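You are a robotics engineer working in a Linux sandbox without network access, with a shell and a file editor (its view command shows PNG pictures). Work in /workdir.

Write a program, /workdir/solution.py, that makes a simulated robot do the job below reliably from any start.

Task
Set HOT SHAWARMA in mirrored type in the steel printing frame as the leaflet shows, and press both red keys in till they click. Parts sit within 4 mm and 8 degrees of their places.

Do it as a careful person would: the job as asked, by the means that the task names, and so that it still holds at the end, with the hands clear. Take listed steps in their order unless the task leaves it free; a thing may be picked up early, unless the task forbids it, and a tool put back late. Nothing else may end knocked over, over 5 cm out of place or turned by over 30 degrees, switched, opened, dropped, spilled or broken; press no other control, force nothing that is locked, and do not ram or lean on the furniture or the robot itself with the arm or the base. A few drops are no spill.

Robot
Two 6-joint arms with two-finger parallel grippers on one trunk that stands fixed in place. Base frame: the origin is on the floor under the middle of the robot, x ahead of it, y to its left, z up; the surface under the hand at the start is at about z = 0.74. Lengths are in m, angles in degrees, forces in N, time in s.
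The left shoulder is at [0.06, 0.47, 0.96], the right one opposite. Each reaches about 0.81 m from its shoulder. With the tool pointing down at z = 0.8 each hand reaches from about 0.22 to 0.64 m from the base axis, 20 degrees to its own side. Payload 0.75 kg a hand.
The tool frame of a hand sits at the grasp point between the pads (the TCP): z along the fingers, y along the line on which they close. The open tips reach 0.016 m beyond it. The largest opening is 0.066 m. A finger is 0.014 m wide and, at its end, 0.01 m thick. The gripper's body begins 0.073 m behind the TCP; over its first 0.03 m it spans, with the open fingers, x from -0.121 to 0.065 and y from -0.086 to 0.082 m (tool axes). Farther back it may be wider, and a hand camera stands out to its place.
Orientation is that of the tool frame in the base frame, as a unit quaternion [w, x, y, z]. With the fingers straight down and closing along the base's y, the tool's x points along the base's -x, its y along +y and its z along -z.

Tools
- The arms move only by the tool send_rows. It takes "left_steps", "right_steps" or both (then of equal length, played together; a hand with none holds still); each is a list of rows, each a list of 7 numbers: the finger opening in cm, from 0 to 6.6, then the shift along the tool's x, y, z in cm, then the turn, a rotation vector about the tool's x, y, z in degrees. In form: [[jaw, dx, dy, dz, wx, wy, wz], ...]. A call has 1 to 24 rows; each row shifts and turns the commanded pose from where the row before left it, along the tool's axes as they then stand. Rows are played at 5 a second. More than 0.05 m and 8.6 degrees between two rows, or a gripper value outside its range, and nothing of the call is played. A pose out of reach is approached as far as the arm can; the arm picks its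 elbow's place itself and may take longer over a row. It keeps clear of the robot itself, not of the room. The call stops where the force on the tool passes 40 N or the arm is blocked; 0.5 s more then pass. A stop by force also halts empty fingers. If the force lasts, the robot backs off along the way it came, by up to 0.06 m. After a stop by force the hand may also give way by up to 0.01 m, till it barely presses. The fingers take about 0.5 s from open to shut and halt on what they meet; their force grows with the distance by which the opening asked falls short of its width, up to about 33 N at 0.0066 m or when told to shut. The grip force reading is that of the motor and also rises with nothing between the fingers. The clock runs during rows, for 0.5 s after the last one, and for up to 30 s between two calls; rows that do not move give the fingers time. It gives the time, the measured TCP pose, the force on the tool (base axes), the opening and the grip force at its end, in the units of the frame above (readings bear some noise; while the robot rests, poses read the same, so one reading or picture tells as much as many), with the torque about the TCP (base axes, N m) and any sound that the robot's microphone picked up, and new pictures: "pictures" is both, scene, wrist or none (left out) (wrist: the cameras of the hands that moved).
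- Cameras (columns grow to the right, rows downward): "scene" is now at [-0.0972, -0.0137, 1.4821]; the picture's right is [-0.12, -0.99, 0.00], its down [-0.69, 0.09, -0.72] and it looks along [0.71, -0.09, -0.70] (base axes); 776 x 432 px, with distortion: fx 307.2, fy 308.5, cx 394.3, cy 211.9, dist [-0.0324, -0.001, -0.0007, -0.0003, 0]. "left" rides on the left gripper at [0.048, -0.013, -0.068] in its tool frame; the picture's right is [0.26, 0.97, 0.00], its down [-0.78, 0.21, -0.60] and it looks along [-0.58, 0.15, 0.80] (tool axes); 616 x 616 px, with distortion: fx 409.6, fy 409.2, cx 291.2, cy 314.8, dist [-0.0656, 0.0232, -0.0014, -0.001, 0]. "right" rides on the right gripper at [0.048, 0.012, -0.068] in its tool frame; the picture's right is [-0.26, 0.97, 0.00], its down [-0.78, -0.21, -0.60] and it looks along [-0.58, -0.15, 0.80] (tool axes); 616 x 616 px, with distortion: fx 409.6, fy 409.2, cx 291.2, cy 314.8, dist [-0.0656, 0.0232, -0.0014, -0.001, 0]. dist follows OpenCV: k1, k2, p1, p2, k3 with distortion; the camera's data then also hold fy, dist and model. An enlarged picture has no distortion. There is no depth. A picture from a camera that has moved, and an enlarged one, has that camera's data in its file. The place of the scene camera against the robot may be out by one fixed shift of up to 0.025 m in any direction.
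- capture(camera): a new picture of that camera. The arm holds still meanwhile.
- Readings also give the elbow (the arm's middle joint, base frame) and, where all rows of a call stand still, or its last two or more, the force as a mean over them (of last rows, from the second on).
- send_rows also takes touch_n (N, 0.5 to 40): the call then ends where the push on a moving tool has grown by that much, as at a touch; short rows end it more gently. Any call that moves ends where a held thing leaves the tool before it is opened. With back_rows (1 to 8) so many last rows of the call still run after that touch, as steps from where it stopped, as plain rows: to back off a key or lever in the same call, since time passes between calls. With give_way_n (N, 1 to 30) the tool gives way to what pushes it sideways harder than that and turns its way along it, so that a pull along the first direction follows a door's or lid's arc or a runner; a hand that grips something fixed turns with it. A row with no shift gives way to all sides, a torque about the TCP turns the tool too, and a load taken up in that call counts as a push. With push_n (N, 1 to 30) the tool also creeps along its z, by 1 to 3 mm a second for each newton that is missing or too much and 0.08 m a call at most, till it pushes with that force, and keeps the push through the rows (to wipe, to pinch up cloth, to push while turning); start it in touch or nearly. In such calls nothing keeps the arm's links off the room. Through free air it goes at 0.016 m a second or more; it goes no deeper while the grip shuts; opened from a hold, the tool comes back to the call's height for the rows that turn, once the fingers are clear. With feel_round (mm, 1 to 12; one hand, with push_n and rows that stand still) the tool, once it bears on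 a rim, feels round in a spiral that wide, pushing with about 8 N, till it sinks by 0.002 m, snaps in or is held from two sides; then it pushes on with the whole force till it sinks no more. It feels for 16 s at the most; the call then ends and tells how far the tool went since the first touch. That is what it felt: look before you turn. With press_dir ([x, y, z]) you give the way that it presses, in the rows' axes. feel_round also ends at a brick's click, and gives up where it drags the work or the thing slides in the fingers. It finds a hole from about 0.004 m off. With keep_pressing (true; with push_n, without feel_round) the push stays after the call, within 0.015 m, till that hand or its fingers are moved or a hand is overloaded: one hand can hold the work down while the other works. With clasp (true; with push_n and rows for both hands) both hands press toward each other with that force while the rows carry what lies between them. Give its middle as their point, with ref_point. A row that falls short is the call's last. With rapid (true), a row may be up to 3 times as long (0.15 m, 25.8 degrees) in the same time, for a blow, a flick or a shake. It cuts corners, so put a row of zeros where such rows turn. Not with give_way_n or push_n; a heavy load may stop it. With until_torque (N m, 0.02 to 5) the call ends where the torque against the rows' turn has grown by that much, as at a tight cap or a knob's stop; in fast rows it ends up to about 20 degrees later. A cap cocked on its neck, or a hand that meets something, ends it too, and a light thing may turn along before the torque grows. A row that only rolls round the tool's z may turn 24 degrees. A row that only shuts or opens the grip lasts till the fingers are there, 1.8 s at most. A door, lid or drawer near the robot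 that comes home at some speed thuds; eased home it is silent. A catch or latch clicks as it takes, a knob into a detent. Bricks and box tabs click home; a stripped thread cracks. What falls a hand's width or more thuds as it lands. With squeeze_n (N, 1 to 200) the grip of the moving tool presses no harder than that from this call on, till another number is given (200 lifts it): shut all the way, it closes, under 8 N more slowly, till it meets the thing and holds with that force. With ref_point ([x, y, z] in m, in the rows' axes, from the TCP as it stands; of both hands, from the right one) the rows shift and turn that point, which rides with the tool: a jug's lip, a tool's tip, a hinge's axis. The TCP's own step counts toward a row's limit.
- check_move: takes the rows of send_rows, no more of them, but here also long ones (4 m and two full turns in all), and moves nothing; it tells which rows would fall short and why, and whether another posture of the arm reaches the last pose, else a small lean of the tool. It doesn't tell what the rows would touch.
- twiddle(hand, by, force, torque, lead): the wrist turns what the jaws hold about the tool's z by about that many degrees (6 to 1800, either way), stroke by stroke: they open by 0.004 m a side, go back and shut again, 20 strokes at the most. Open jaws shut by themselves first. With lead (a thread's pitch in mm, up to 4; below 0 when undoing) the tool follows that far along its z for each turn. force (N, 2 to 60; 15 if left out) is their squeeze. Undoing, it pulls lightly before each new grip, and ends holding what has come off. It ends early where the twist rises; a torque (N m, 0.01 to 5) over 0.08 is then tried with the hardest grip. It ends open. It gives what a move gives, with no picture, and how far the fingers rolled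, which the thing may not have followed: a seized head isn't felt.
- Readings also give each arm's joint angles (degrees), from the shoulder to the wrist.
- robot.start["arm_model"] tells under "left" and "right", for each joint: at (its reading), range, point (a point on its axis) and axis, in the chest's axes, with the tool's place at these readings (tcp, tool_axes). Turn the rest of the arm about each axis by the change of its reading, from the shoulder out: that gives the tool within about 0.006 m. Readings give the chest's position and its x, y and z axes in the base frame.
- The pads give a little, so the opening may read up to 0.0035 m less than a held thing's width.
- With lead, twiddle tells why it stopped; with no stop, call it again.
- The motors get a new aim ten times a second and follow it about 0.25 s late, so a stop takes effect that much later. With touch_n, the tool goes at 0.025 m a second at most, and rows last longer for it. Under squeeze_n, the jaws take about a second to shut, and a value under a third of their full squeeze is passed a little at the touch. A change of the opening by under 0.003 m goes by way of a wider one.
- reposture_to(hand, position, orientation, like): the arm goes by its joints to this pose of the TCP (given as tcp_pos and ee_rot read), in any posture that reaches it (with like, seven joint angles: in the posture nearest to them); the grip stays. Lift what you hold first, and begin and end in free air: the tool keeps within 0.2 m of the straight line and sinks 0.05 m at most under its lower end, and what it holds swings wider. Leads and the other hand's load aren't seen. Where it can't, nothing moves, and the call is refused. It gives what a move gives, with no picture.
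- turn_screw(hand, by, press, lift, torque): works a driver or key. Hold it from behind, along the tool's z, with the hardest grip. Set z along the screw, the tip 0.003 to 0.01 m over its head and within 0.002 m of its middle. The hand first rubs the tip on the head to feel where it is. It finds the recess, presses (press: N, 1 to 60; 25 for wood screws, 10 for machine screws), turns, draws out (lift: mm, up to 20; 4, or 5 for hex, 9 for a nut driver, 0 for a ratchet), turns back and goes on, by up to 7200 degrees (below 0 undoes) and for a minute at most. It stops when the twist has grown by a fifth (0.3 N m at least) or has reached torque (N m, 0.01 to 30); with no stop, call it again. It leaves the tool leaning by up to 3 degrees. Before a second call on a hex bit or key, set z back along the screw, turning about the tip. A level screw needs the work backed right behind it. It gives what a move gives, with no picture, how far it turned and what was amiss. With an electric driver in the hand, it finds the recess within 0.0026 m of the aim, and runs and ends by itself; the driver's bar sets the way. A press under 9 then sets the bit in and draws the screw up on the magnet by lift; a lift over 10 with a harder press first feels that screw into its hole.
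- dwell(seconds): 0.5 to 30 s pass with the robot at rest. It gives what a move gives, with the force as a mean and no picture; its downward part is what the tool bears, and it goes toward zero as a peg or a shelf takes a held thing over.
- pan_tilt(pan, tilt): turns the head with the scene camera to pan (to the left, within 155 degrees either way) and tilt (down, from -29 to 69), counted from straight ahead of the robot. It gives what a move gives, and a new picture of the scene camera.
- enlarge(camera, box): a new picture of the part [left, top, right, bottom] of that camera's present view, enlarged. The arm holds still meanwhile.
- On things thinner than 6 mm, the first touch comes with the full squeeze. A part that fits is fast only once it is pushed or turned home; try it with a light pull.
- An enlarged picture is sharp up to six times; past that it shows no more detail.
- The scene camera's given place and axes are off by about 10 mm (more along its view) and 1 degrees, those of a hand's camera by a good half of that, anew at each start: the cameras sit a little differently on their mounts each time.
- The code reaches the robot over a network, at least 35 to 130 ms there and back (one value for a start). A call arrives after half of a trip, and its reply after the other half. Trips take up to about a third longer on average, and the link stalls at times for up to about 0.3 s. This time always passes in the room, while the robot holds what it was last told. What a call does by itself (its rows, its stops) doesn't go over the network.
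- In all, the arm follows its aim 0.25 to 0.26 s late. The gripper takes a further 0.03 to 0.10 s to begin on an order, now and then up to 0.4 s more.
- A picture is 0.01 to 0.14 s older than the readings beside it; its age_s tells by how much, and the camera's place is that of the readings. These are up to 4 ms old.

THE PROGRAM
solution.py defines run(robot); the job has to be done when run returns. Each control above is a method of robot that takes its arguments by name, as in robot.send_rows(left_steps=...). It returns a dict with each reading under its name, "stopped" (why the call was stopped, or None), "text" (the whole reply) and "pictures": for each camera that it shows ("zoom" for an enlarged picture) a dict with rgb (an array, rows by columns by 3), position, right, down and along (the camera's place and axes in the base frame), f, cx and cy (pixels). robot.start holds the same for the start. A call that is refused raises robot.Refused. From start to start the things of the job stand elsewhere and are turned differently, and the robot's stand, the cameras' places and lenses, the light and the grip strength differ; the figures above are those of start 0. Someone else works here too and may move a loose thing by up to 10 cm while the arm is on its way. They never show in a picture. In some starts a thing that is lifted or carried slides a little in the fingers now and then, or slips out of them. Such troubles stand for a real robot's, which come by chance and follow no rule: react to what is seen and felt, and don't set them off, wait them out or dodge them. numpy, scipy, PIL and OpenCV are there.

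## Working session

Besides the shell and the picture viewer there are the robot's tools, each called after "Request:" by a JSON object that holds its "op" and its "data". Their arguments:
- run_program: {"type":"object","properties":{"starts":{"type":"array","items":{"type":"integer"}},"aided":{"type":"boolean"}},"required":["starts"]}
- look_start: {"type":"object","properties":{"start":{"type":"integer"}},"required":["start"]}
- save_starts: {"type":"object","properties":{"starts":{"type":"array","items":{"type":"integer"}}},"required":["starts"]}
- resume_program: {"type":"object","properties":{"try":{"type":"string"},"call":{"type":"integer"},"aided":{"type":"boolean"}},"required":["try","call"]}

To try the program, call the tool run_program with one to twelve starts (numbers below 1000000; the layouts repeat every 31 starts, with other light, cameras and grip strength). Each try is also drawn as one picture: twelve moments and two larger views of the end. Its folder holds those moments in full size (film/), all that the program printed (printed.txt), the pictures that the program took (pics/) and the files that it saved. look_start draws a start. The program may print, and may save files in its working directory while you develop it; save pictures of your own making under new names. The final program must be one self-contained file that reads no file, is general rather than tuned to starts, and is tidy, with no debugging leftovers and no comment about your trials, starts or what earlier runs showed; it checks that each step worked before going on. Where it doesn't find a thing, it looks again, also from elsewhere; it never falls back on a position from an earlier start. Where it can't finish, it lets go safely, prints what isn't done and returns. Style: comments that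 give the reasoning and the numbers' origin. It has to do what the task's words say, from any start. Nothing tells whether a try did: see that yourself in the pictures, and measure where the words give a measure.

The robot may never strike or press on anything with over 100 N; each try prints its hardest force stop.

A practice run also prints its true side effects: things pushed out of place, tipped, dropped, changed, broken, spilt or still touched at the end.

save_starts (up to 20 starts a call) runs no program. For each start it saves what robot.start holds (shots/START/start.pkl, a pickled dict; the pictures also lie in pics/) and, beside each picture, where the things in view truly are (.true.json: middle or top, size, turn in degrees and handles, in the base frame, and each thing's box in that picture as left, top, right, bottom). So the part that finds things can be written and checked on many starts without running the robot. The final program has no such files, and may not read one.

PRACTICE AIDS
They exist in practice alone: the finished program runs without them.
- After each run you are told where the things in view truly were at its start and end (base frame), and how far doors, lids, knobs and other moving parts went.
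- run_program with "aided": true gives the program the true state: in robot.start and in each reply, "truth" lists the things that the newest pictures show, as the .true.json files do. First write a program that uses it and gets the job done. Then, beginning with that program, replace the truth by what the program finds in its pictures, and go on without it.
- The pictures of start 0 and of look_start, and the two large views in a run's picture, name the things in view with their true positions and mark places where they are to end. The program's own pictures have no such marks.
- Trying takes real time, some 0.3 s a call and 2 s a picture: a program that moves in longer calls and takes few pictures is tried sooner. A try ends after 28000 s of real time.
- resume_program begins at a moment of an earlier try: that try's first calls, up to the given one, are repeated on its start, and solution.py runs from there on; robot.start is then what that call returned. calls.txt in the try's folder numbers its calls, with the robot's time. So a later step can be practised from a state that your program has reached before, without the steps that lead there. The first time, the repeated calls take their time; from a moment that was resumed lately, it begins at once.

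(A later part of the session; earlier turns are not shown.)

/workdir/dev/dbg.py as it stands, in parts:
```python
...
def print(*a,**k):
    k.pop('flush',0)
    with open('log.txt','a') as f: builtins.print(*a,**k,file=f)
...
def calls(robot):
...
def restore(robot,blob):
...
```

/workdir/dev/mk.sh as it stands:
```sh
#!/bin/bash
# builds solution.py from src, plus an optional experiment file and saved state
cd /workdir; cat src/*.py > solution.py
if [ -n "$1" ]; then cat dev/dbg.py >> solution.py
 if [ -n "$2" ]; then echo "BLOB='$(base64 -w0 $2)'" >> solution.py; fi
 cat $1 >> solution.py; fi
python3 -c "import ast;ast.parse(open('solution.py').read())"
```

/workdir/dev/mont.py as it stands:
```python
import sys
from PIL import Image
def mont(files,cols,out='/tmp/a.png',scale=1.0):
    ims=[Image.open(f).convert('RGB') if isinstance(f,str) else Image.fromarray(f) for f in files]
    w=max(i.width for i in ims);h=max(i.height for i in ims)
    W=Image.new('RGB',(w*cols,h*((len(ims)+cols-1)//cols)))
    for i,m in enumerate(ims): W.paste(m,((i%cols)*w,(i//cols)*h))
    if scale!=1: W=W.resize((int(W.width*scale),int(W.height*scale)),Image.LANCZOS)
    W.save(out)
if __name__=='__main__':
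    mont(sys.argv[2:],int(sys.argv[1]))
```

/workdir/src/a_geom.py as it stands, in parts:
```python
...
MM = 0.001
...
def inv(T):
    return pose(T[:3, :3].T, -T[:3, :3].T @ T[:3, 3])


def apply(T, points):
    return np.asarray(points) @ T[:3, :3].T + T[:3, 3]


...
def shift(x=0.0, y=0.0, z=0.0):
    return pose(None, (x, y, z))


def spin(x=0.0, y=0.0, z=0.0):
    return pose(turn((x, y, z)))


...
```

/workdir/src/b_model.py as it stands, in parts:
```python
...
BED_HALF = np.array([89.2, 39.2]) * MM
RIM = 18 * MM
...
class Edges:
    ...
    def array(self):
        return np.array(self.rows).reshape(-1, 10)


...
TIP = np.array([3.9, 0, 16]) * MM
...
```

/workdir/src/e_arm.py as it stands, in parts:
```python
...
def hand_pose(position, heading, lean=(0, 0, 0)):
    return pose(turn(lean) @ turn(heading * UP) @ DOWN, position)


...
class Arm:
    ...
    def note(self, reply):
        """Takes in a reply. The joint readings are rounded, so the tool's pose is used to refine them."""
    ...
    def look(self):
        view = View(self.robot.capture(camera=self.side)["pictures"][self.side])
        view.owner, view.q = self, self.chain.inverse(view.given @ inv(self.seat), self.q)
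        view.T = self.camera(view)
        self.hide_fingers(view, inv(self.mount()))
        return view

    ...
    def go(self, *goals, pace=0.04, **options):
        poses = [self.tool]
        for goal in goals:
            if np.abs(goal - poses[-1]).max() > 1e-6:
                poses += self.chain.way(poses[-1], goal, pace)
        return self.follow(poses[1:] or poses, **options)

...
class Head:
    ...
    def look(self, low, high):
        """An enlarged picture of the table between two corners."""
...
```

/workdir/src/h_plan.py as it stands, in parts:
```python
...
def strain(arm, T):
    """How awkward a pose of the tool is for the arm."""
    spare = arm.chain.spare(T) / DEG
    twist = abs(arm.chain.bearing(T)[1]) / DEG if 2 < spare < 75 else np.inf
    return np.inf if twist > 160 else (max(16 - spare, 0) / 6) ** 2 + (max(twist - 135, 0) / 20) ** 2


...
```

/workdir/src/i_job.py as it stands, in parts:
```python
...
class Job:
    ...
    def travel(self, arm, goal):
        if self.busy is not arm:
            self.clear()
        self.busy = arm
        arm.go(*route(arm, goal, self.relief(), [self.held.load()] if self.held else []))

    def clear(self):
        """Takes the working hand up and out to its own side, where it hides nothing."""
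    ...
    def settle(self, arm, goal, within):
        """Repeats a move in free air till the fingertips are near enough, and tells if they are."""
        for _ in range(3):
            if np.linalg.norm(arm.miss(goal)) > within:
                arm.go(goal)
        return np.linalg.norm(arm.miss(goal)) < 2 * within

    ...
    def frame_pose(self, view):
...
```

View /tmp/a.png

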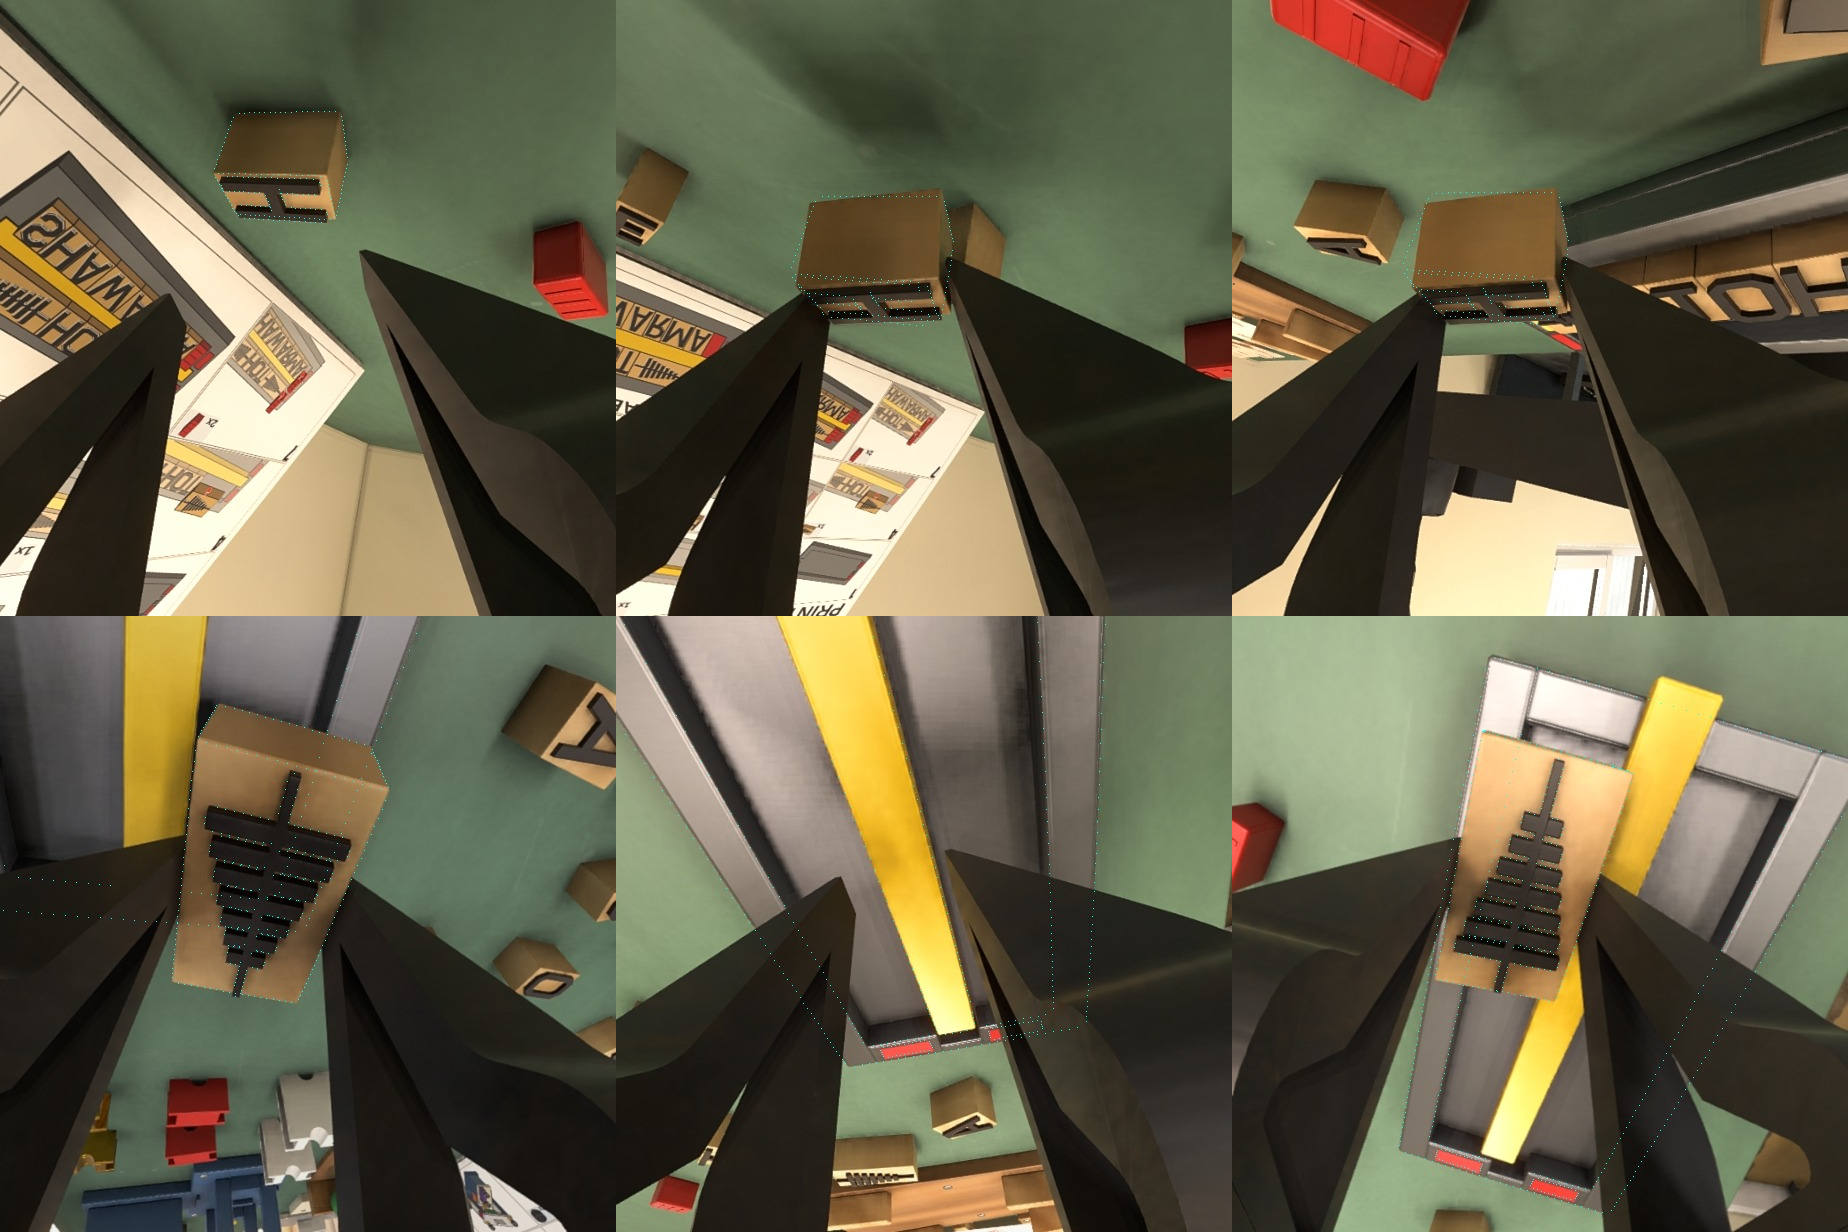

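```bash
cd /workdir; sed -n 120,310p runs/018_start1/log.txt | grep -vE "^(placed|frame|held|survey)" | cut -c1-230
```

```text
plan key 0.2 ('left', 2, 0, False) 5.0 0.0 0.1
pick #54 key 1.00/76 [ 0.2  0.7 -1.   0.  -0.   0.7]
steps [-5.3 -3.9 17.2] [ 0.1 -6.8 16.9] [ 0.3 -7.2 16.8] [ 0.4 -7.4 16.8]
steps [-5.1 -4.4 17.9] [ 0.8 -3.9 16. ] [ 1.1 -4.  15.6] [ 1.  -4.5 15.4]
steps [-4.7 -4.2 18.9] [ 0.  -6.3 17. ] [ 0.1 -6.6 16.8] [ 0.3 -6.8 16.9]
steps [-4.6 -4.4 17.3] [ 0.3 -3.7 16.5] [ 0.5 -4.2 15.7] [ 0.8 -4.4 15.5]
steps [-4.2 -3.  17.8] [ 0.1 -6.3 16.7] [ 0.3 -6.7 16.5] [ 0.2 -6.7 16.6]
TROUBLE the key does not go into its place [357.6  53.  808.8]
plan key 0.2 ('left', 2, 0, False) 5.0 0.0 0.1
pick #62 key 0.96/76 [ 1.7  0.4  0.1  0.  -0.1 -0.2]
steps [-3.1 -3.9 17.9] [-0.2 -6.9 17.1] [-0.1 -6.1 14.1] [ 0.1 -6.1 14. ] [-1.   0.9 11.6] [-0.7  0.2  8. ] [-0.2  0.1  9. ] [ 0.3 -0.2  8.8]
plan key 5.5 ('right', 0, 0, False) 15.0 0.0 2.4
pick #64 key 1.00/76 [ 1.3  0.1 -0.9 -0.   0.   0.6]
steps [-5.2 -3.1 17.6] [ 0.9 -4.4 17.4] [ 0.2 -4.2 11.3] [-0.8 -0.4  9.6] [-0.9 -0.5  8. ] [-0.6  0.2  6.6]
amiss []
press left 1 -1 [-0.3 -0.4  2.4] [-0.5  0.9  6.3]
press left 1 2 [-0.2 -0.6  2.4] [0.4 1.9 9.8]
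press left 1 5 [-0.1 -0.8  2.4] [-3.5  3.  13.1]
press left 1 9 [-0.1 -1.1  2.3] [-4.5  6.4 17.2]
press left 1 14 [-0.1 -1.4  2.3] [-6.9  9.7 22.7]
press left 1 20 [ 0.1 -1.6  2.3] [-9.2 14.3 28.9]
press left 1 26 [ 0.4 -2.   2.3] [-11.1  15.3  34.7]
TROUBLE a key does not click [359.2  55.3 848.3]
after trouble #68
amiss []
press left 3 -1 [0.3 0.2 2.5] [0.4 0.5 8.6]
press left 3 2 [0.4 0.  2.6] [-2.   3.4  9.6]
press left 3 5 [ 0.5 -0.2  2.5] [-2.8  4.3 13. ]
press left 3 9 [ 0.4 -0.3  2.5] [-4.7  6.9 18.2]
press left 3 14 [ 0.5 -0.7  2.4] [-7.6  9.7 24. ]
press left 3 20 [ 0.8 -1.2  2.4] [-8.7 14.  30.1]
TROUBLE a key does not click [348.7  59.4 813.1]
after trouble #72
amiss []
press left 0 -1 [-0.2 -1.2  4.2] [-3.8  5.2  4.3]
press left 0 2 [ 0.  -1.2  4.2] [-1.5  2.6 12.3]
press left 0 5 [ 0.2 -1.3  4.1] [-3.1  3.5 16.1]
press left 0 9 [ 0.2 -1.3  4.2] [-4.1  7.2 19.7]
press left 0 14 [ 0.5 -1.4  4.2] [-6.8 10.6 25.5]
press left 0 20 [ 0.5 -1.4  4.2] [-10.5  14.3  32.1]
TROUBLE a key does not click [356.5  53.  812.4]
after trouble #76
amiss []
press left 2 -1 [ 0.5 -0.8  2.8] [-1.8  2.8  1.7]
press left 2 2 [ 0.5 -0.3  1.6] [-0.6  2.9  8.2] ['heard: snap']
press left 1 -1 [ 0.2 -1.4  2.7] [-0.5 -0.2  5. ]
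press left 1 2 [ 0.3 -1.6  2.7] [-1.9  1.9 10.5]
press left 1 5 [ 0.3 -1.7  2.7] [-3.6  4.8 13.8]
press left 1 9 [ 0.5 -2.   2.5] [-5.   6.7 19.2]
press left 1 14 [ 0.7 -2.3  2.4] [-5.3  8.3 25.3]
press left 1 20 [ 0.8 -2.5  2.4] [-9.1 14.3 30.6]
TROUBLE a key does not click [312.   57.5 813.7]
after trouble #81
press left 3 -1 [-1.  -1.2  4.4] [-0.2  0.8  8.5]
press left 3 2 [-0.9 -1.4  4.3] [-3.4  4.7 12.2]
press left 3 5 [-0.8 -1.6  4.3] [-4.7  5.9 16.9]
press left 3 9 [-0.5 -1.8  4.2] [-5.9  9.1 22.5]
press left 3 14 [-0.4 -2.3  4.1] [-9.7 12.2 31.7]
TROUBLE a key does not click [305.   54.6 812.1]
after trouble #84
press left 0 -1 [0.6 0.  6.2] [-0.6  2.6 12.8]
press left 0 2 [0.6 0.  6.2] [-1.4  5.9 14.9]
press left 0 5 [0.7 0.  6.2] [-1.4  7.  19. ]
press left 0 9 [ 0.8 -0.   6.2] [-4.4  9.9 24.8]
press left 0 14 [ 0.9 -0.1  6.2] [-6.  13.2 31. ]
TROUBLE a key does not click [308.4  49.7 809.4]
after trouble #87
press right 1 -1 [-2.   1.9  3.3] [-2.6 -4.   3. ]
press right 1 2 [-1.8  2.5  3. ] [-1.2  1.2  9.9]
press right 1 5 [-1.8  2.9  3. ] [-1.4  0.4 12.6]
press right 1 9 [-1.8  3.2  3.2] [-5.  -5.4 12.9]
press right 1 14 [-1.7  3.5  3.1] [-4.9 -8.3 19.7]
press right 1 20 [-1.5  4.9  2.9] [ -8.3 -14.2  22.3]
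press right 1 26 [-1.4  5.1  3. ] [ -9.6 -14.2  28.2]
TROUBLE a key does not click [310.5  55.8 812.2]
after trouble #90
press right 2 -1 [-0.2  1.7  2.3] [-1.8 -3.1  2.9] ['heard: snap']
saved end call 695
amiss []
time 2362.888733148575
JUDGE ['key [-1.8 47.  -0. ] 2']
```

```bash
cd /workdir; for s in 1 13 2 5; do echo == $s; ls runs/018_start$s | grep -v '^v[0-9]' | tr '\n' ' '; done; echo; cat runs/018_start1/printed.txt | head -20; ls runs/018_start1/pics | tail -5
```

```text
== 1
cal.st calls.txt end.st film film.png fits.pkl log.txt pics printed.txt solution.py == 13
cal.st calls.txt end.st film film.png fits.pkl log.txt pics printed.txt solution.py == 2
cal.st calls.txt end.st film film.png fits.pkl log.txt pics printed.txt solution.py == 5
cal.st calls.txt end.st film film.png fits.pkl log.txt pics printed.txt solution.py 
DONE []
741_right.png
750_zoom.json
750_zoom.png
751_scene.json
751_scene.png
```

```bash
cd /workdir; for d in runs/017_start* runs/016_start0 runs/018_start{13,2,5}; do echo == $d; awk '/^press/{l=$0;next} l{print l; l=""}' $d/log.txt | cut -c1-150; done
```

```text
== runs/017_start0
press -25 [2.3 0.8 0.6] [ -9.8 -17.2  32.5]
press -20 [-0.2  0.3  1.1] [ -9.4 -19.8  33.2]
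== runs/017_start1
== runs/017_start12
press -20 [1.1 1.1 3.1] [-10.2 -16.8  32.1]
press -30 [ 3.4 -0.2  0.5] [-13.8 -16.2  30.8]
== runs/017_start5
== runs/016_start0
== runs/018_start13
press right 1 20 [-0.2  4.7  4. ] [ -6.7 -10.4  32. ]
press right 3 20 [1.2 5.1 3. ] [ -8.5 -10.7  30.8]
press right 2 2 [0.1 0.8 1.1] [-1.6 -3.7  5.8] ['heard: snap']
press right 3 20 [-0.3  3.9  3.2] [ -6.2 -11.9  33.8]
press left 3 20 [ 0.4 -2.6  3.8] [-6.3 16.2 25.7]
press right 2 2 [ 0.4 -0.4  0.7] [-0.4 -1.3  6.2] ['heard: snap']
== runs/018_start2
press right 1 5 [0.9 2.5 1.6] [-3.  -0.7 10.9] ['heard: snap']
press right 1 14 [-0.8  3.8  3.6] [-7.1 -9.6 29.1]
press right 3 2 [0.8 1.5 1.2] [-0.5 -1.3 10.2] ['heard: snap']
== runs/018_start5
press left 1 14 [-0.1 -0.5  2.8] [-9.5 11.3 28.8]
press left 3 14 [ 0.9 -1.4  2.9] [-9.2 11.7 33.3]
press left 0 14 [ 1.6 -1.   3. ] [-7.8 10.6 32.7]
press left 2 -1 [-0.4  1.4  1.3] [-2.8  1.1  3.9] ['heard: snap']
press left 1 9 [ 0.4 -1.5  2.8] [-8.5 11.2 25.8]
press left 3 14 [ 1.  -1.9  2.9] [-9.7 14.2 31.8]
press left 0 14 [0.2 0.2 2.9] [-8.2 13.6 33.6]
press left 2 -1 [0.3 0.2 2.6] [-0.2  0.7  5.4] ['heard: snap']awk: fatal: cannot open file `runs/016_start0/log.txt' for reading: No such file or directory
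```

```bash
cd /workdir; python3 dev/mont.py 3 runs/018_start1/v06{7,8}.jpg runs/018_start1/v07{5,9}.jpg runs/018_start1/v08{6,2}.jpg; cat runs/018_start1/film/../calls.txt | tail -5; ls runs/018_start1/film
```

```text
695 1290.1 s send_rows
696 1291.2 s send_rows
697 1295.2 s send_rows
698 1295.2 s enlarge
699 1297.2 s capture
00_0s.png
01_50s.png
02_103s.png
03_145s.png
04_228s.png
05_327s.png
06_452s.png
07_619s.png
08_855s.png
09_1001s.png
10_1175s.png
11_1297s.png
```

View /tmp/a.png

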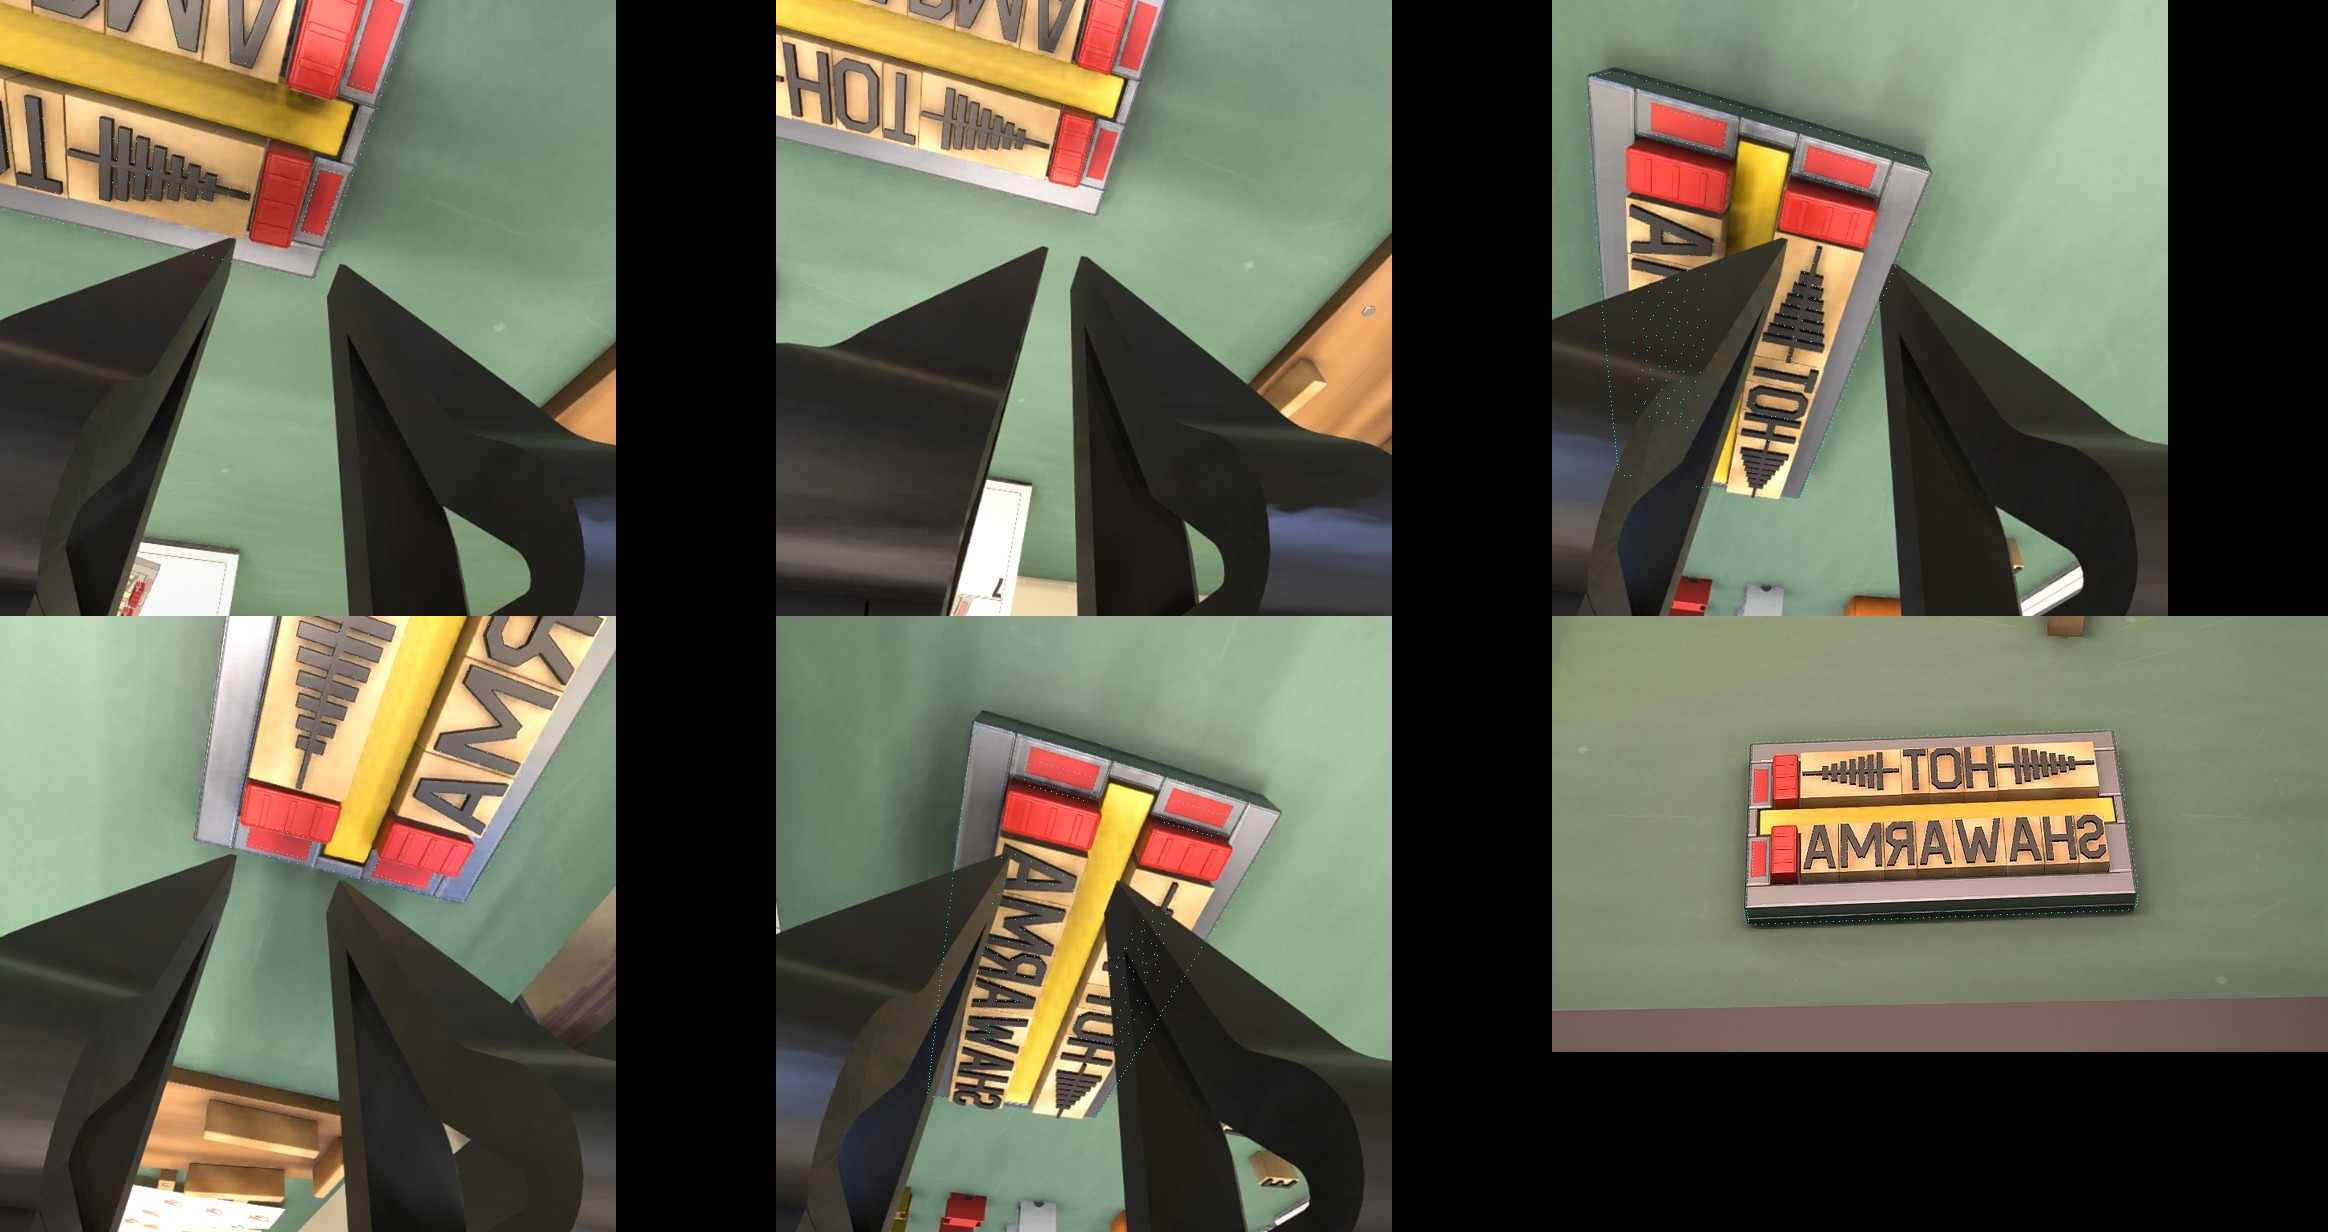

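```bash
cd /workdir; cat > dev/x9.py <<'E'
def run(robot):
    robot=calls(robot);job=restore(robot,BLOB)
    for a in job.arms: a.note(robot.dwell(seconds=0.5))
    F=job.frame.T
    for arm in job.arms:
        q=min((0,2),key=lambda q:strain(arm,F@shift(z=.02)@spin(z=q*np.pi/2)@hand_pose((0,0,0),0)))
        base=spin(z=q*np.pi/2)@hand_pose((0,0,0),0)@shift(*-TIP)
        for d,off in (((1,0),(0,.024)),((-1,0),(0,.024)),((0,1),(.03,0)),((0,-1),(.03,0))):
            d=np.array(d);wall=d*BED_HALF+off
            for depth in (1.5,4,7,10):
                arm.opening=0
                start=shift(*(wall-d*.018),RIM-depth*MM)@base
                job.travel(arm,job.frame.T@shift(z=.02)@start)
                try: F=job.frame_pose(arm.look())
                except Trouble: F=job.frame.T
                arm.go(F@start,pace=.006);job.settle(arm,F@start,.7*MM)
                arm.go(F@shift(*d*.019,0)@start,pace=.003,touching=True)
                v=arm.look()
                try: F2=job.frame_pose(v)
                except Trouble: F2=F
                tip=apply(inv(F2)@arm.tool,TIP)
                dt=(inv(F2)@arm.tool)[:3,:3].T@np.r_[d,0]
                print('PROBE',arm.side,'dir(tool)',dt.round(2),'depth %.1f'%((RIM-tip[2])/MM),'reach %.1f'%((wall-tip[:2])@d/MM),arm.force,'w %.1f'%(arm.width/MM))
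                arm.go(F@start,F@shift(z=.02)@start,pace=.008)
    job.clear()
E
dev/mk.sh dev/x9.py runs/018_start1/cal.st; sed -n 54,57p runs/018_start1/calls.txt; head -3 runs/018_start1/calls.txt
```

```text
54 227.9 s enlarge
55 231.5 s enlarge
56 246.0 s send_rows
57 246.1 s capture
1 1.0 s send_rows
2 4.1 s send_rows
3 4.9 s send_rows
```

Request:
{"op": "resume_program", "data": {"try": "018_start1", "call": 55, "aided": true}}

```text
start 1: the program crashed; ended at 313 s after 68 calls; force stops 1, the hardest at 49 N; side effects: none; picture: runs/019_start1/film.png
truly, at the start (base frame, m): steel printing frame middle [0.324, -0.026, 0.749], turned -89.0 degrees; yellow spacing bar middle [0.352, -0.187, 0.746], turned 15.0 degrees; spit picture block middle [0.483, 0.144, 0.752], turned 68.0 degrees; letter h block middle [0.562, -0.23, 0.752], turned 47.0 degrees; letter o block middle [0.592, -0.01, 0.752], turned -59.0 degrees; letter t block middle [0.495, -0.166, 0.752], turned -5.0 degrees; spit picture block middle [0.283, 0.162, 0.752], turned -156.0 degrees; letter s block middle [0.424, 0.112, 0.752], turned -2.0 degrees; letter h block middle [0.538, 0.008, 0.752], turned -47.0 degrees; letter a block middle [0.566, 0.131, 0.752], turned -140.0 degrees; letter w block middle [0.414, -0.042, 0.752], turned 176.0 degrees; letter a block middle [0.57, -0.138, 0.752], turned -145.0 degrees; letter r block middle [0.632, 0.175, 0.752], turned -175.0 degrees; letter m block middle [0.475, 0.022, 0.752], turned -89.0 degrees; letter a block middle [0.373, 0.175, 0.752], turned 71.0 degrees; red locking key middle [0.416, 0.043, 0.75], turned -31.0 degrees
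truly, at the end (base frame, m): steel printing frame middle [0.324, -0.027, 0.749], turned -89.0 degrees; yellow spacing bar middle [0.352, -0.187, 0.746], turned 15.0 degrees; spit picture block middle [0.483, 0.144, 0.752], turned 68.0 degrees; letter h block middle [0.562, -0.23, 0.752], turned 47.0 degrees; letter o block middle [0.592, -0.01, 0.752], turned -59.0 degrees; spit picture block middle [0.283, 0.162, 0.752], turned -156.0 degrees; letter s block middle [0.424, 0.112, 0.752], turned -2.0 degrees; letter h block middle [0.538, 0.008, 0.752], turned -47.0 degrees; letter a block middle [0.566, 0.131, 0.752], turned -140.0 degrees; letter w block middle [0.414, -0.042, 0.752], turned 176.0 degrees; letter a block middle [0.57, -0.138, 0.752], turned -145.0 degrees; letter r block middle [0.632, 0.175, 0.752], turned -175.0 degrees; letter m block middle [0.475, 0.022, 0.752], turned -89.0 degrees; letter a block middle [0.373, 0.175, 0.752], turned 71.0 degrees; red locking key middle [0.416, 0.043, 0.75], turned -31.0 degrees; red locking key middle [0.48, -0.033, 0.75], turned 176.0 degrees
Traceback (most recent call last):
  File "solution.py", line 1722, in run
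    arm.go(F@start,F@shift(z=.02)@start,pace=.008)
    ~~~~~~^^^^^^^^^^^^^^^^^^^^^^^^^^^^^^^^^^^^^^^^
  File "solution.py", line 834, in go
    return self.follow(poses[1:] or poses, **options)
           ~~~~~~~~~~~^^^^^^^^^^^^^^^^^^^^^^^^^^^^^^^
  File "solution.py", line 822, in follow
    raise Trouble(reply["stopped"])
<run_path>.Trouble: stopped in row 4 (right hand): the force on the tool passed its limit at 49 N (the readings are from after the stop); the commanded pose is now the measured one
```

```bash
cd /workdir; cat runs/019_start1/log.txt; python3 dev/mont.py 3 runs/019_start1/v00*.jpg
```

```text
frame #1 f 0.41/246 [-4.5  0.3 -0.5  0.2 -0.1  0.1]
frame #2 f 0.43/274 [-3.7 -0.3 -0.6  0.3 -0.  -0.1]
PROBE right dir(tool) [1. 0. 0.] depth 0.9 reach -4.1 [ 1.6  4.8 -1.1] w 0.0
frame #3 f 0.55/251 [ 4.8  0.2 -0.4  0.3 -0.1  0.1]
frame #4 f 0.47/279 [-4.8 -0.  -0.3  0.4 -0.  -0.1]
PROBE right dir(tool) [1. 0. 0.] depth 2.7 reach -4.2 [ 2.2  4.1 -1.1] w 0.0
frame #5 f 0.53/250 [ 4.8  0.  -0.3  0.3 -0.2  0.1]
frame #6 f 0.41/286 [-4.8  0.5  0.5  0.5  0.2 -0.3]
PROBE right dir(tool) [1. 0. 0.] depth 7.3 reach -4.1 [ 2.2  4.9 -2.5] w 0.0
frame #7 f 0.52/254 [ 4.7 -0.5 -0.5  0.3 -0.1  0.2]
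frame #8 f 0.46/282 [ 0.7  0.1 -0.3  0.4 -0.  -0.1]
PROBE right dir(tool) [ 1. -0.  0.] depth 9.1 reach 1.1 [ 1.9  3.6 -1.4] w 0.0
frame #9 f 0.88/145 [ 4.6 -1.9 -1.7 -0.1 -0.3  0.1]
frame #10 f 0.94/152 [-1.7  1.1 -0.6  0.  -0.1  0. ]
PROBE right dir(tool) [-1.   0.   0.1] depth -47.9 reach -11.5 [-2.9 -5.4  0.2] w 0.0
frame #11 f 0.90/165 [-0.5  0.2 -0.5  0.1 -0.   0.1]
frame #12 f 0.87/128 [ 0.4 -0.4 -0.6  0.  -0.   0.1]
PROBE right dir(tool) [-1. -0.  0.] depth -0.5 reach 10.2 [ 0.8 -2.8  8.4] w 0.0
frame #13 f 0.88/137 [-0.3  0.  -0.6  0.1 -0.1 -0.1]
frame #14 f 0.85/122 [-0.1  0.6 -0.8  0.1  0.1  0.1]
PROBE right dir(tool) [-1.  0. -0.] depth 5.5 reach 16.1 [-2.4 -5.3  1.1] w 0.0
frame #15 f 0.84/135 [ 0.5 -0.5 -0.4  0.  -0.  -0.1]
frame #16 f 0.83/118 [-0.3  0.1 -0.5 -0.1 -0.   0.2]
PROBE right dir(tool) [-1.  0.  0.] depth 9.8 reach 16.7 [-1.5 -2.9  1.1] w 0.0
```

View /tmp/a.png

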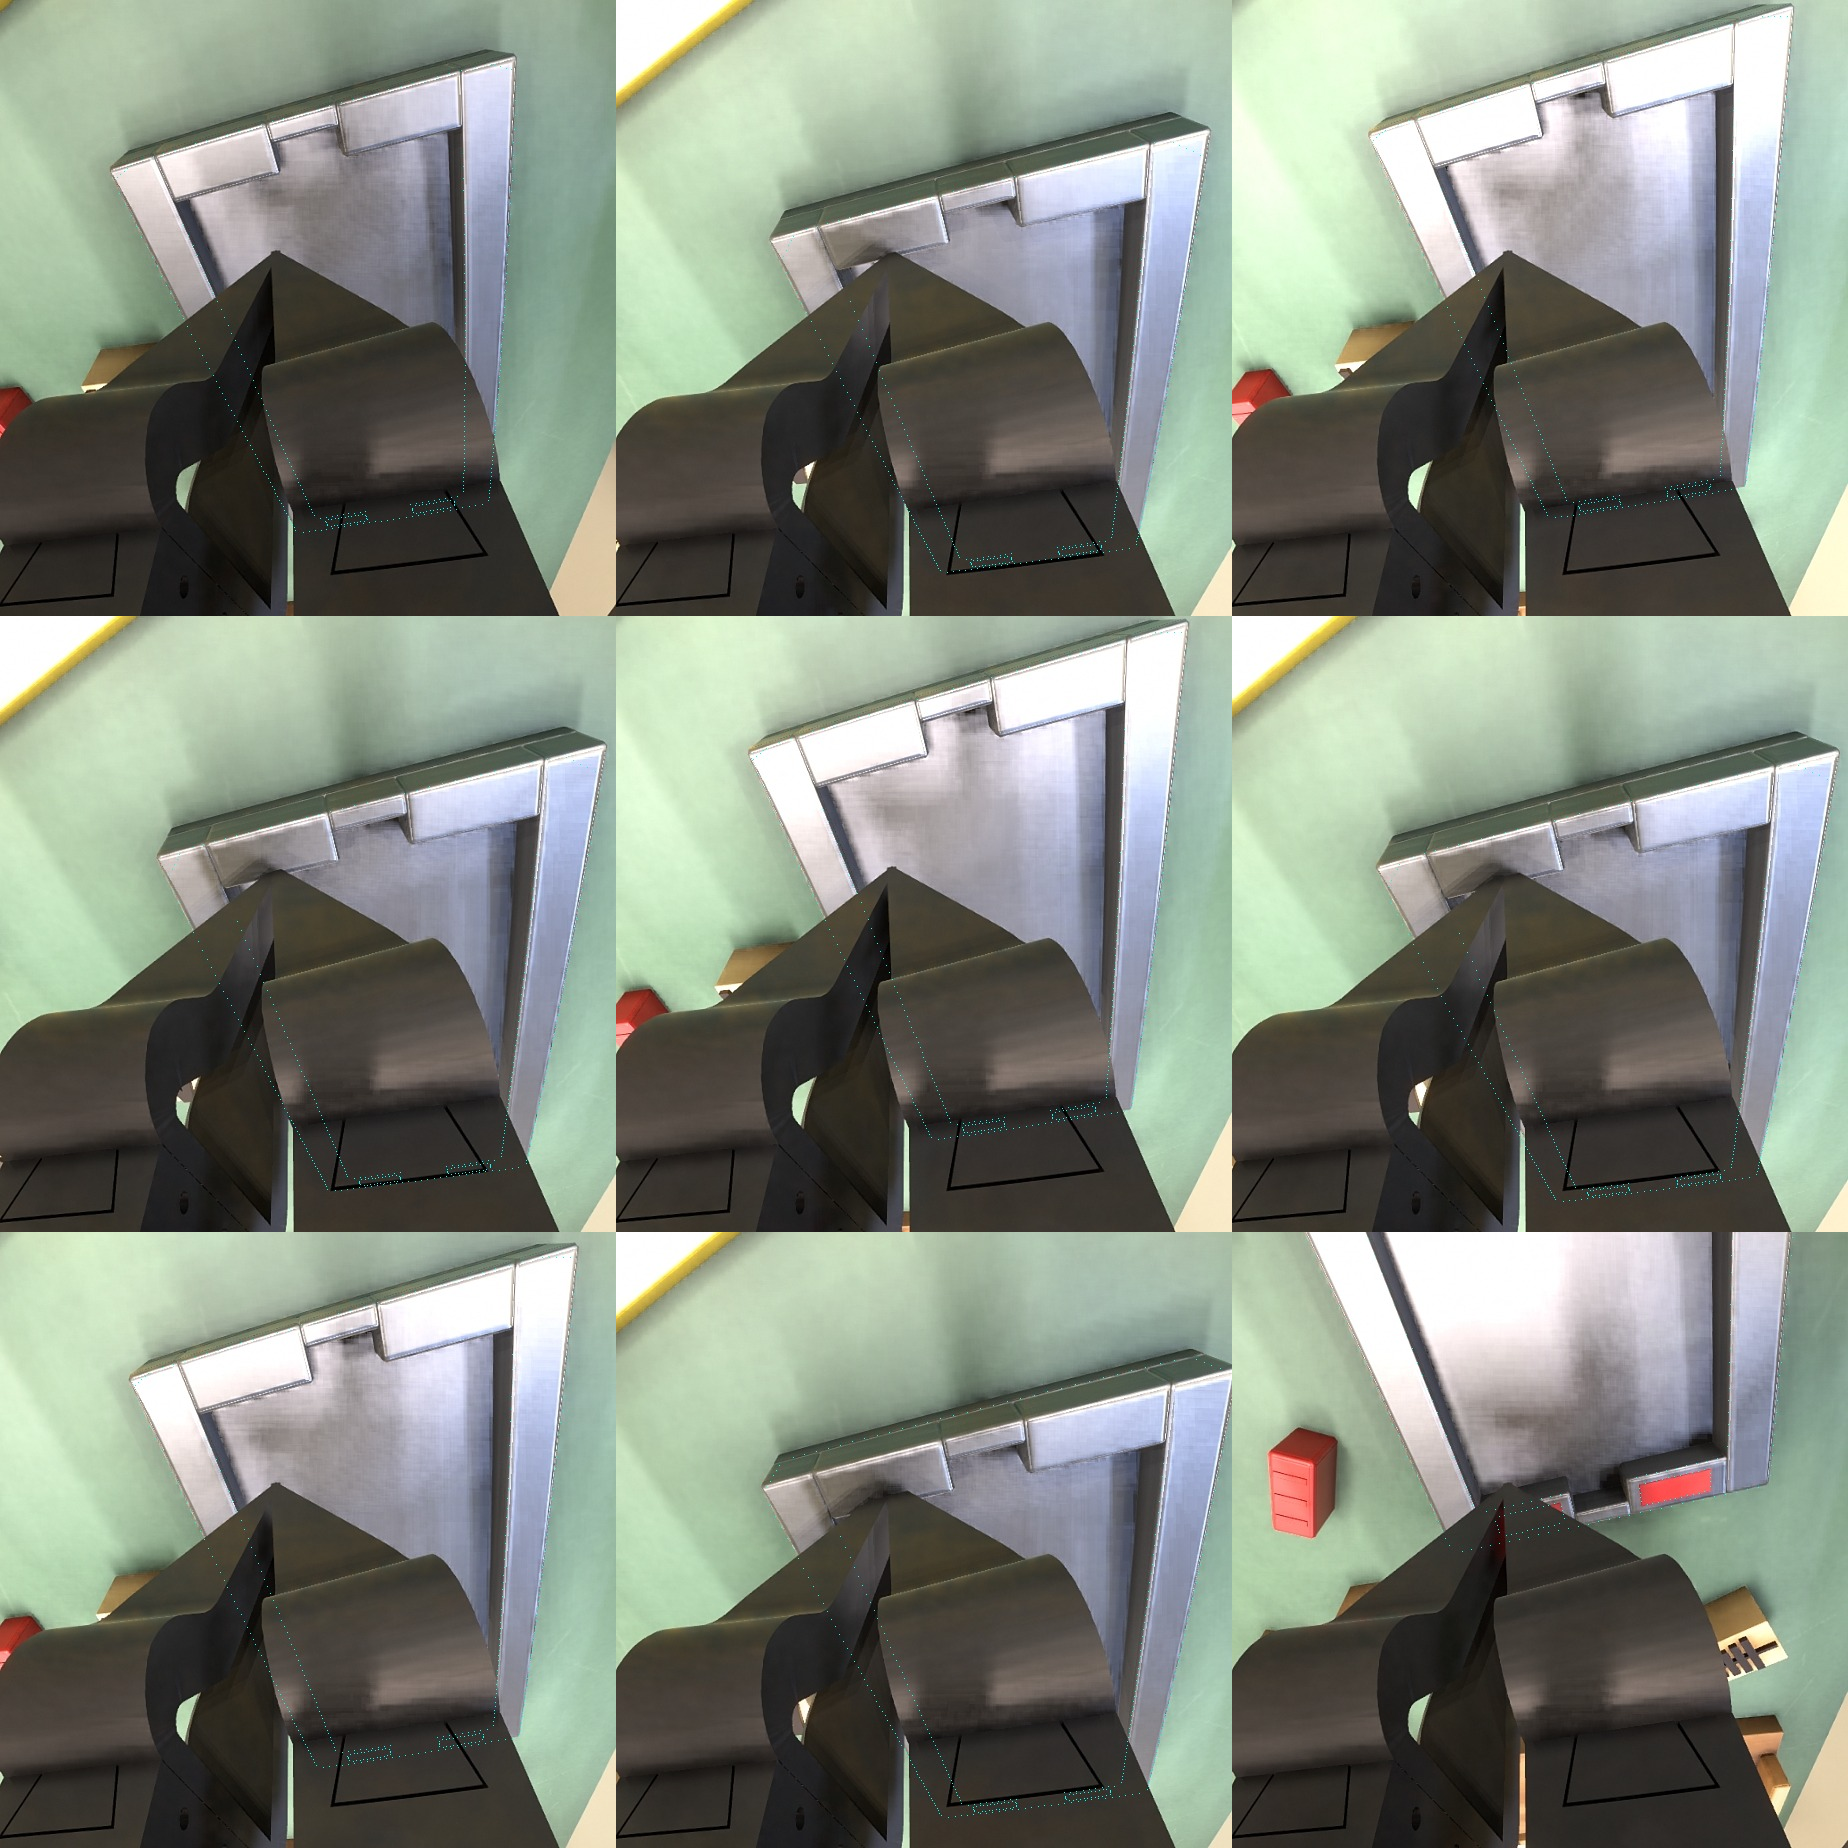

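```bash
cd /workdir; cat dev/t33.py dev/rl.py dev/lib.py; grep -h "^frame" runs/018_start*/log.txt | awk '{print $4}' | awk -F/ '{b=int($1*10); c[b]++} END{for(k in c) print k/10,c[k]}' | sort -n
```

```text
from rl import *
# replays the frame fits of a run with the forme model
run=sys.argv[1];job=state(f'/workdir/runs/{run}/cal.st')
pics={}
for p in sorted(glob.glob(f'/workdir/runs/{run}/pics/*.json')):
    d=json.load(open(p))
    if 'position' in d: pics[tuple(np.round(d['position'],5))]=p.replace('.json','.png')
def log(tag,v,n,T,fit,T0): print(tag,'%.2f/%d'%(fit.share,fit.count),(twist_of(inv(T0)@T)/U).round(1),end=' ')
Job.sits.__globals__['log']=log
k=0
for tag,name,T,T0,share,VT,given,hid,n in fits(run):
    if tag=='placed' and name!='key': job.places[k].part=job.places[k].T.copy();k+=1
    if tag=='frame':
        v=picture(pics[tuple(np.round(given[:3,3],5))]);v.T=VT;v.hidden=np.unpackbits(hid)[:v.hidden.size].reshape(v.hidden.shape)
        job.frame.T=T0;print(n,'old %.2f'%share,(twist_of(inv(T0)@T)/U).round(1),end=' ')
        try: job.frame_pose(v)
        except Trouble: print('TROUBLE',end='')
        print()
from lib import *
class Dummy: pass
def load011(s):
    V,TH,A,model=pickle.load(open(f'/workdir/runs/011_start{s}/log.pkl','rb'))
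    things=[Thing(n,T) for n,T in TH]
    arms={}
    for side,(e,seat) in zip(('right','left'),A):
        a=Arm.__new__(Arm);a.side=side;a.chain=Chain(model[side],shift(0,0,.96));a.errors=e.copy();a.seat=seat;arms[side]=a
    h=Head.__new__(Head);h.errors=np.zeros(6);arms['head']=h
    views=[]
    for o,rgb,T,given,f,c,dist,hid,q,S in V:
        v=View(dict(rgb=rgb,f=f[0],fy=f[1],cx=c[0],cy=c[1],dist=dist,right=given[:3,0],down=given[:3,1],along=given[:3,2],position=given[:3,3]))
        v.T=T;v.hidden=hid;v.q=q;v.owner=arms[o];v.sightings={}
        for k,(free,w,m,sh) in S.items():
            F=Dummy();F.free=F.T=free;F.weight=w;F.misfit=m;F.share=sh;v.sightings[None if k is None else things[k]]=F
        views.append(v)
    return views,things,arms
U=np.r_[[MM]*3,[DEG]*3]
import base64,os
from PIL import Image
exec(open('/workdir/dev/dbg.py').read().replace('precision=1','precision=2'));print=builtins.print
def state(path): return restore(None,base64.b64encode(open(path,'rb').read()))
def picture(path,job=None):
    d=json.load(open(path.replace('.png','.json')));d['rgb']=np.array(Image.open(path).convert('RGB'))
    v=View(d)
    if job:
        side=path.split('_')[-1][:-4]
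        if side in('right','left'):
            a=job.arms[side=='left'];v.owner=a;T=v.given@inv(a.seat);v.q=a.chain.inverse(T);v.T=a.camera(v)
        else: v.owner=job.head;v.T=job.head.camera(v)
    return v
def dots(im,view,name,seen,k=1,col=(0,255,255)):
    E=part_edges(name,inv(seen)[:3,3]);Q=apply(seen,E[:,:3]);u=view.project(Q[Q[:,2]>.015])
    for x in u[view.inside(u)]: cv2.circle(im,(int(round((x[0]+.5)*k-.5)),int(round((x[1]+.5)*k-.5))),1,col,-1)
    return im
def fits(run):
    out=[];f=open(f'/workdir/runs/{run}/fits.pkl','rb')
    while 1:
        try: out.append(pickle.load(f))
        except EOFError: return out
import glob,pickle,json,sys
exec(''.join(open(f).read() for f in sorted(glob.glob('/workdir/src/*.py'))),globals())
np.set_printoptions(suppress=True,linewidth=200,precision=3)
from mont import mont
def tname(n):
    if n.startswith('letter'): return n.split()[1].upper()
    return {'steel printing frame':'frame','yellow spacing bar':'bar','spit picture block':'spit','red locking key':'key'}.get(n)
def tpose(t): return shift(t['centre'][0],t['centre'][1],TABLE)@spin(z=t['yaw']*DEG)
def truth(s):
    return [(tname(t['name']),tpose(t)) for t in json.load(open(f'/workdir/shots/{s%31}/pics/000_scene.true.json'))['things']]
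def draw(im,view,name,T,col=(0,0,255),r=0):
    E=part_edges(name,inv(T)[:3,3]);Q=apply(T,E[:,:3]);u=view.project(Q[Q[:,2]>.015])
    for x in u[view.inside(u)]: cv2.circle(im,(int(round(x[0])),int(round(x[1]))),r,col,-1)
    return im
0.3 3
0.4 56
0.5 99
0.6 115
0.7 74
0.8 56
0.9 10
1 10
```

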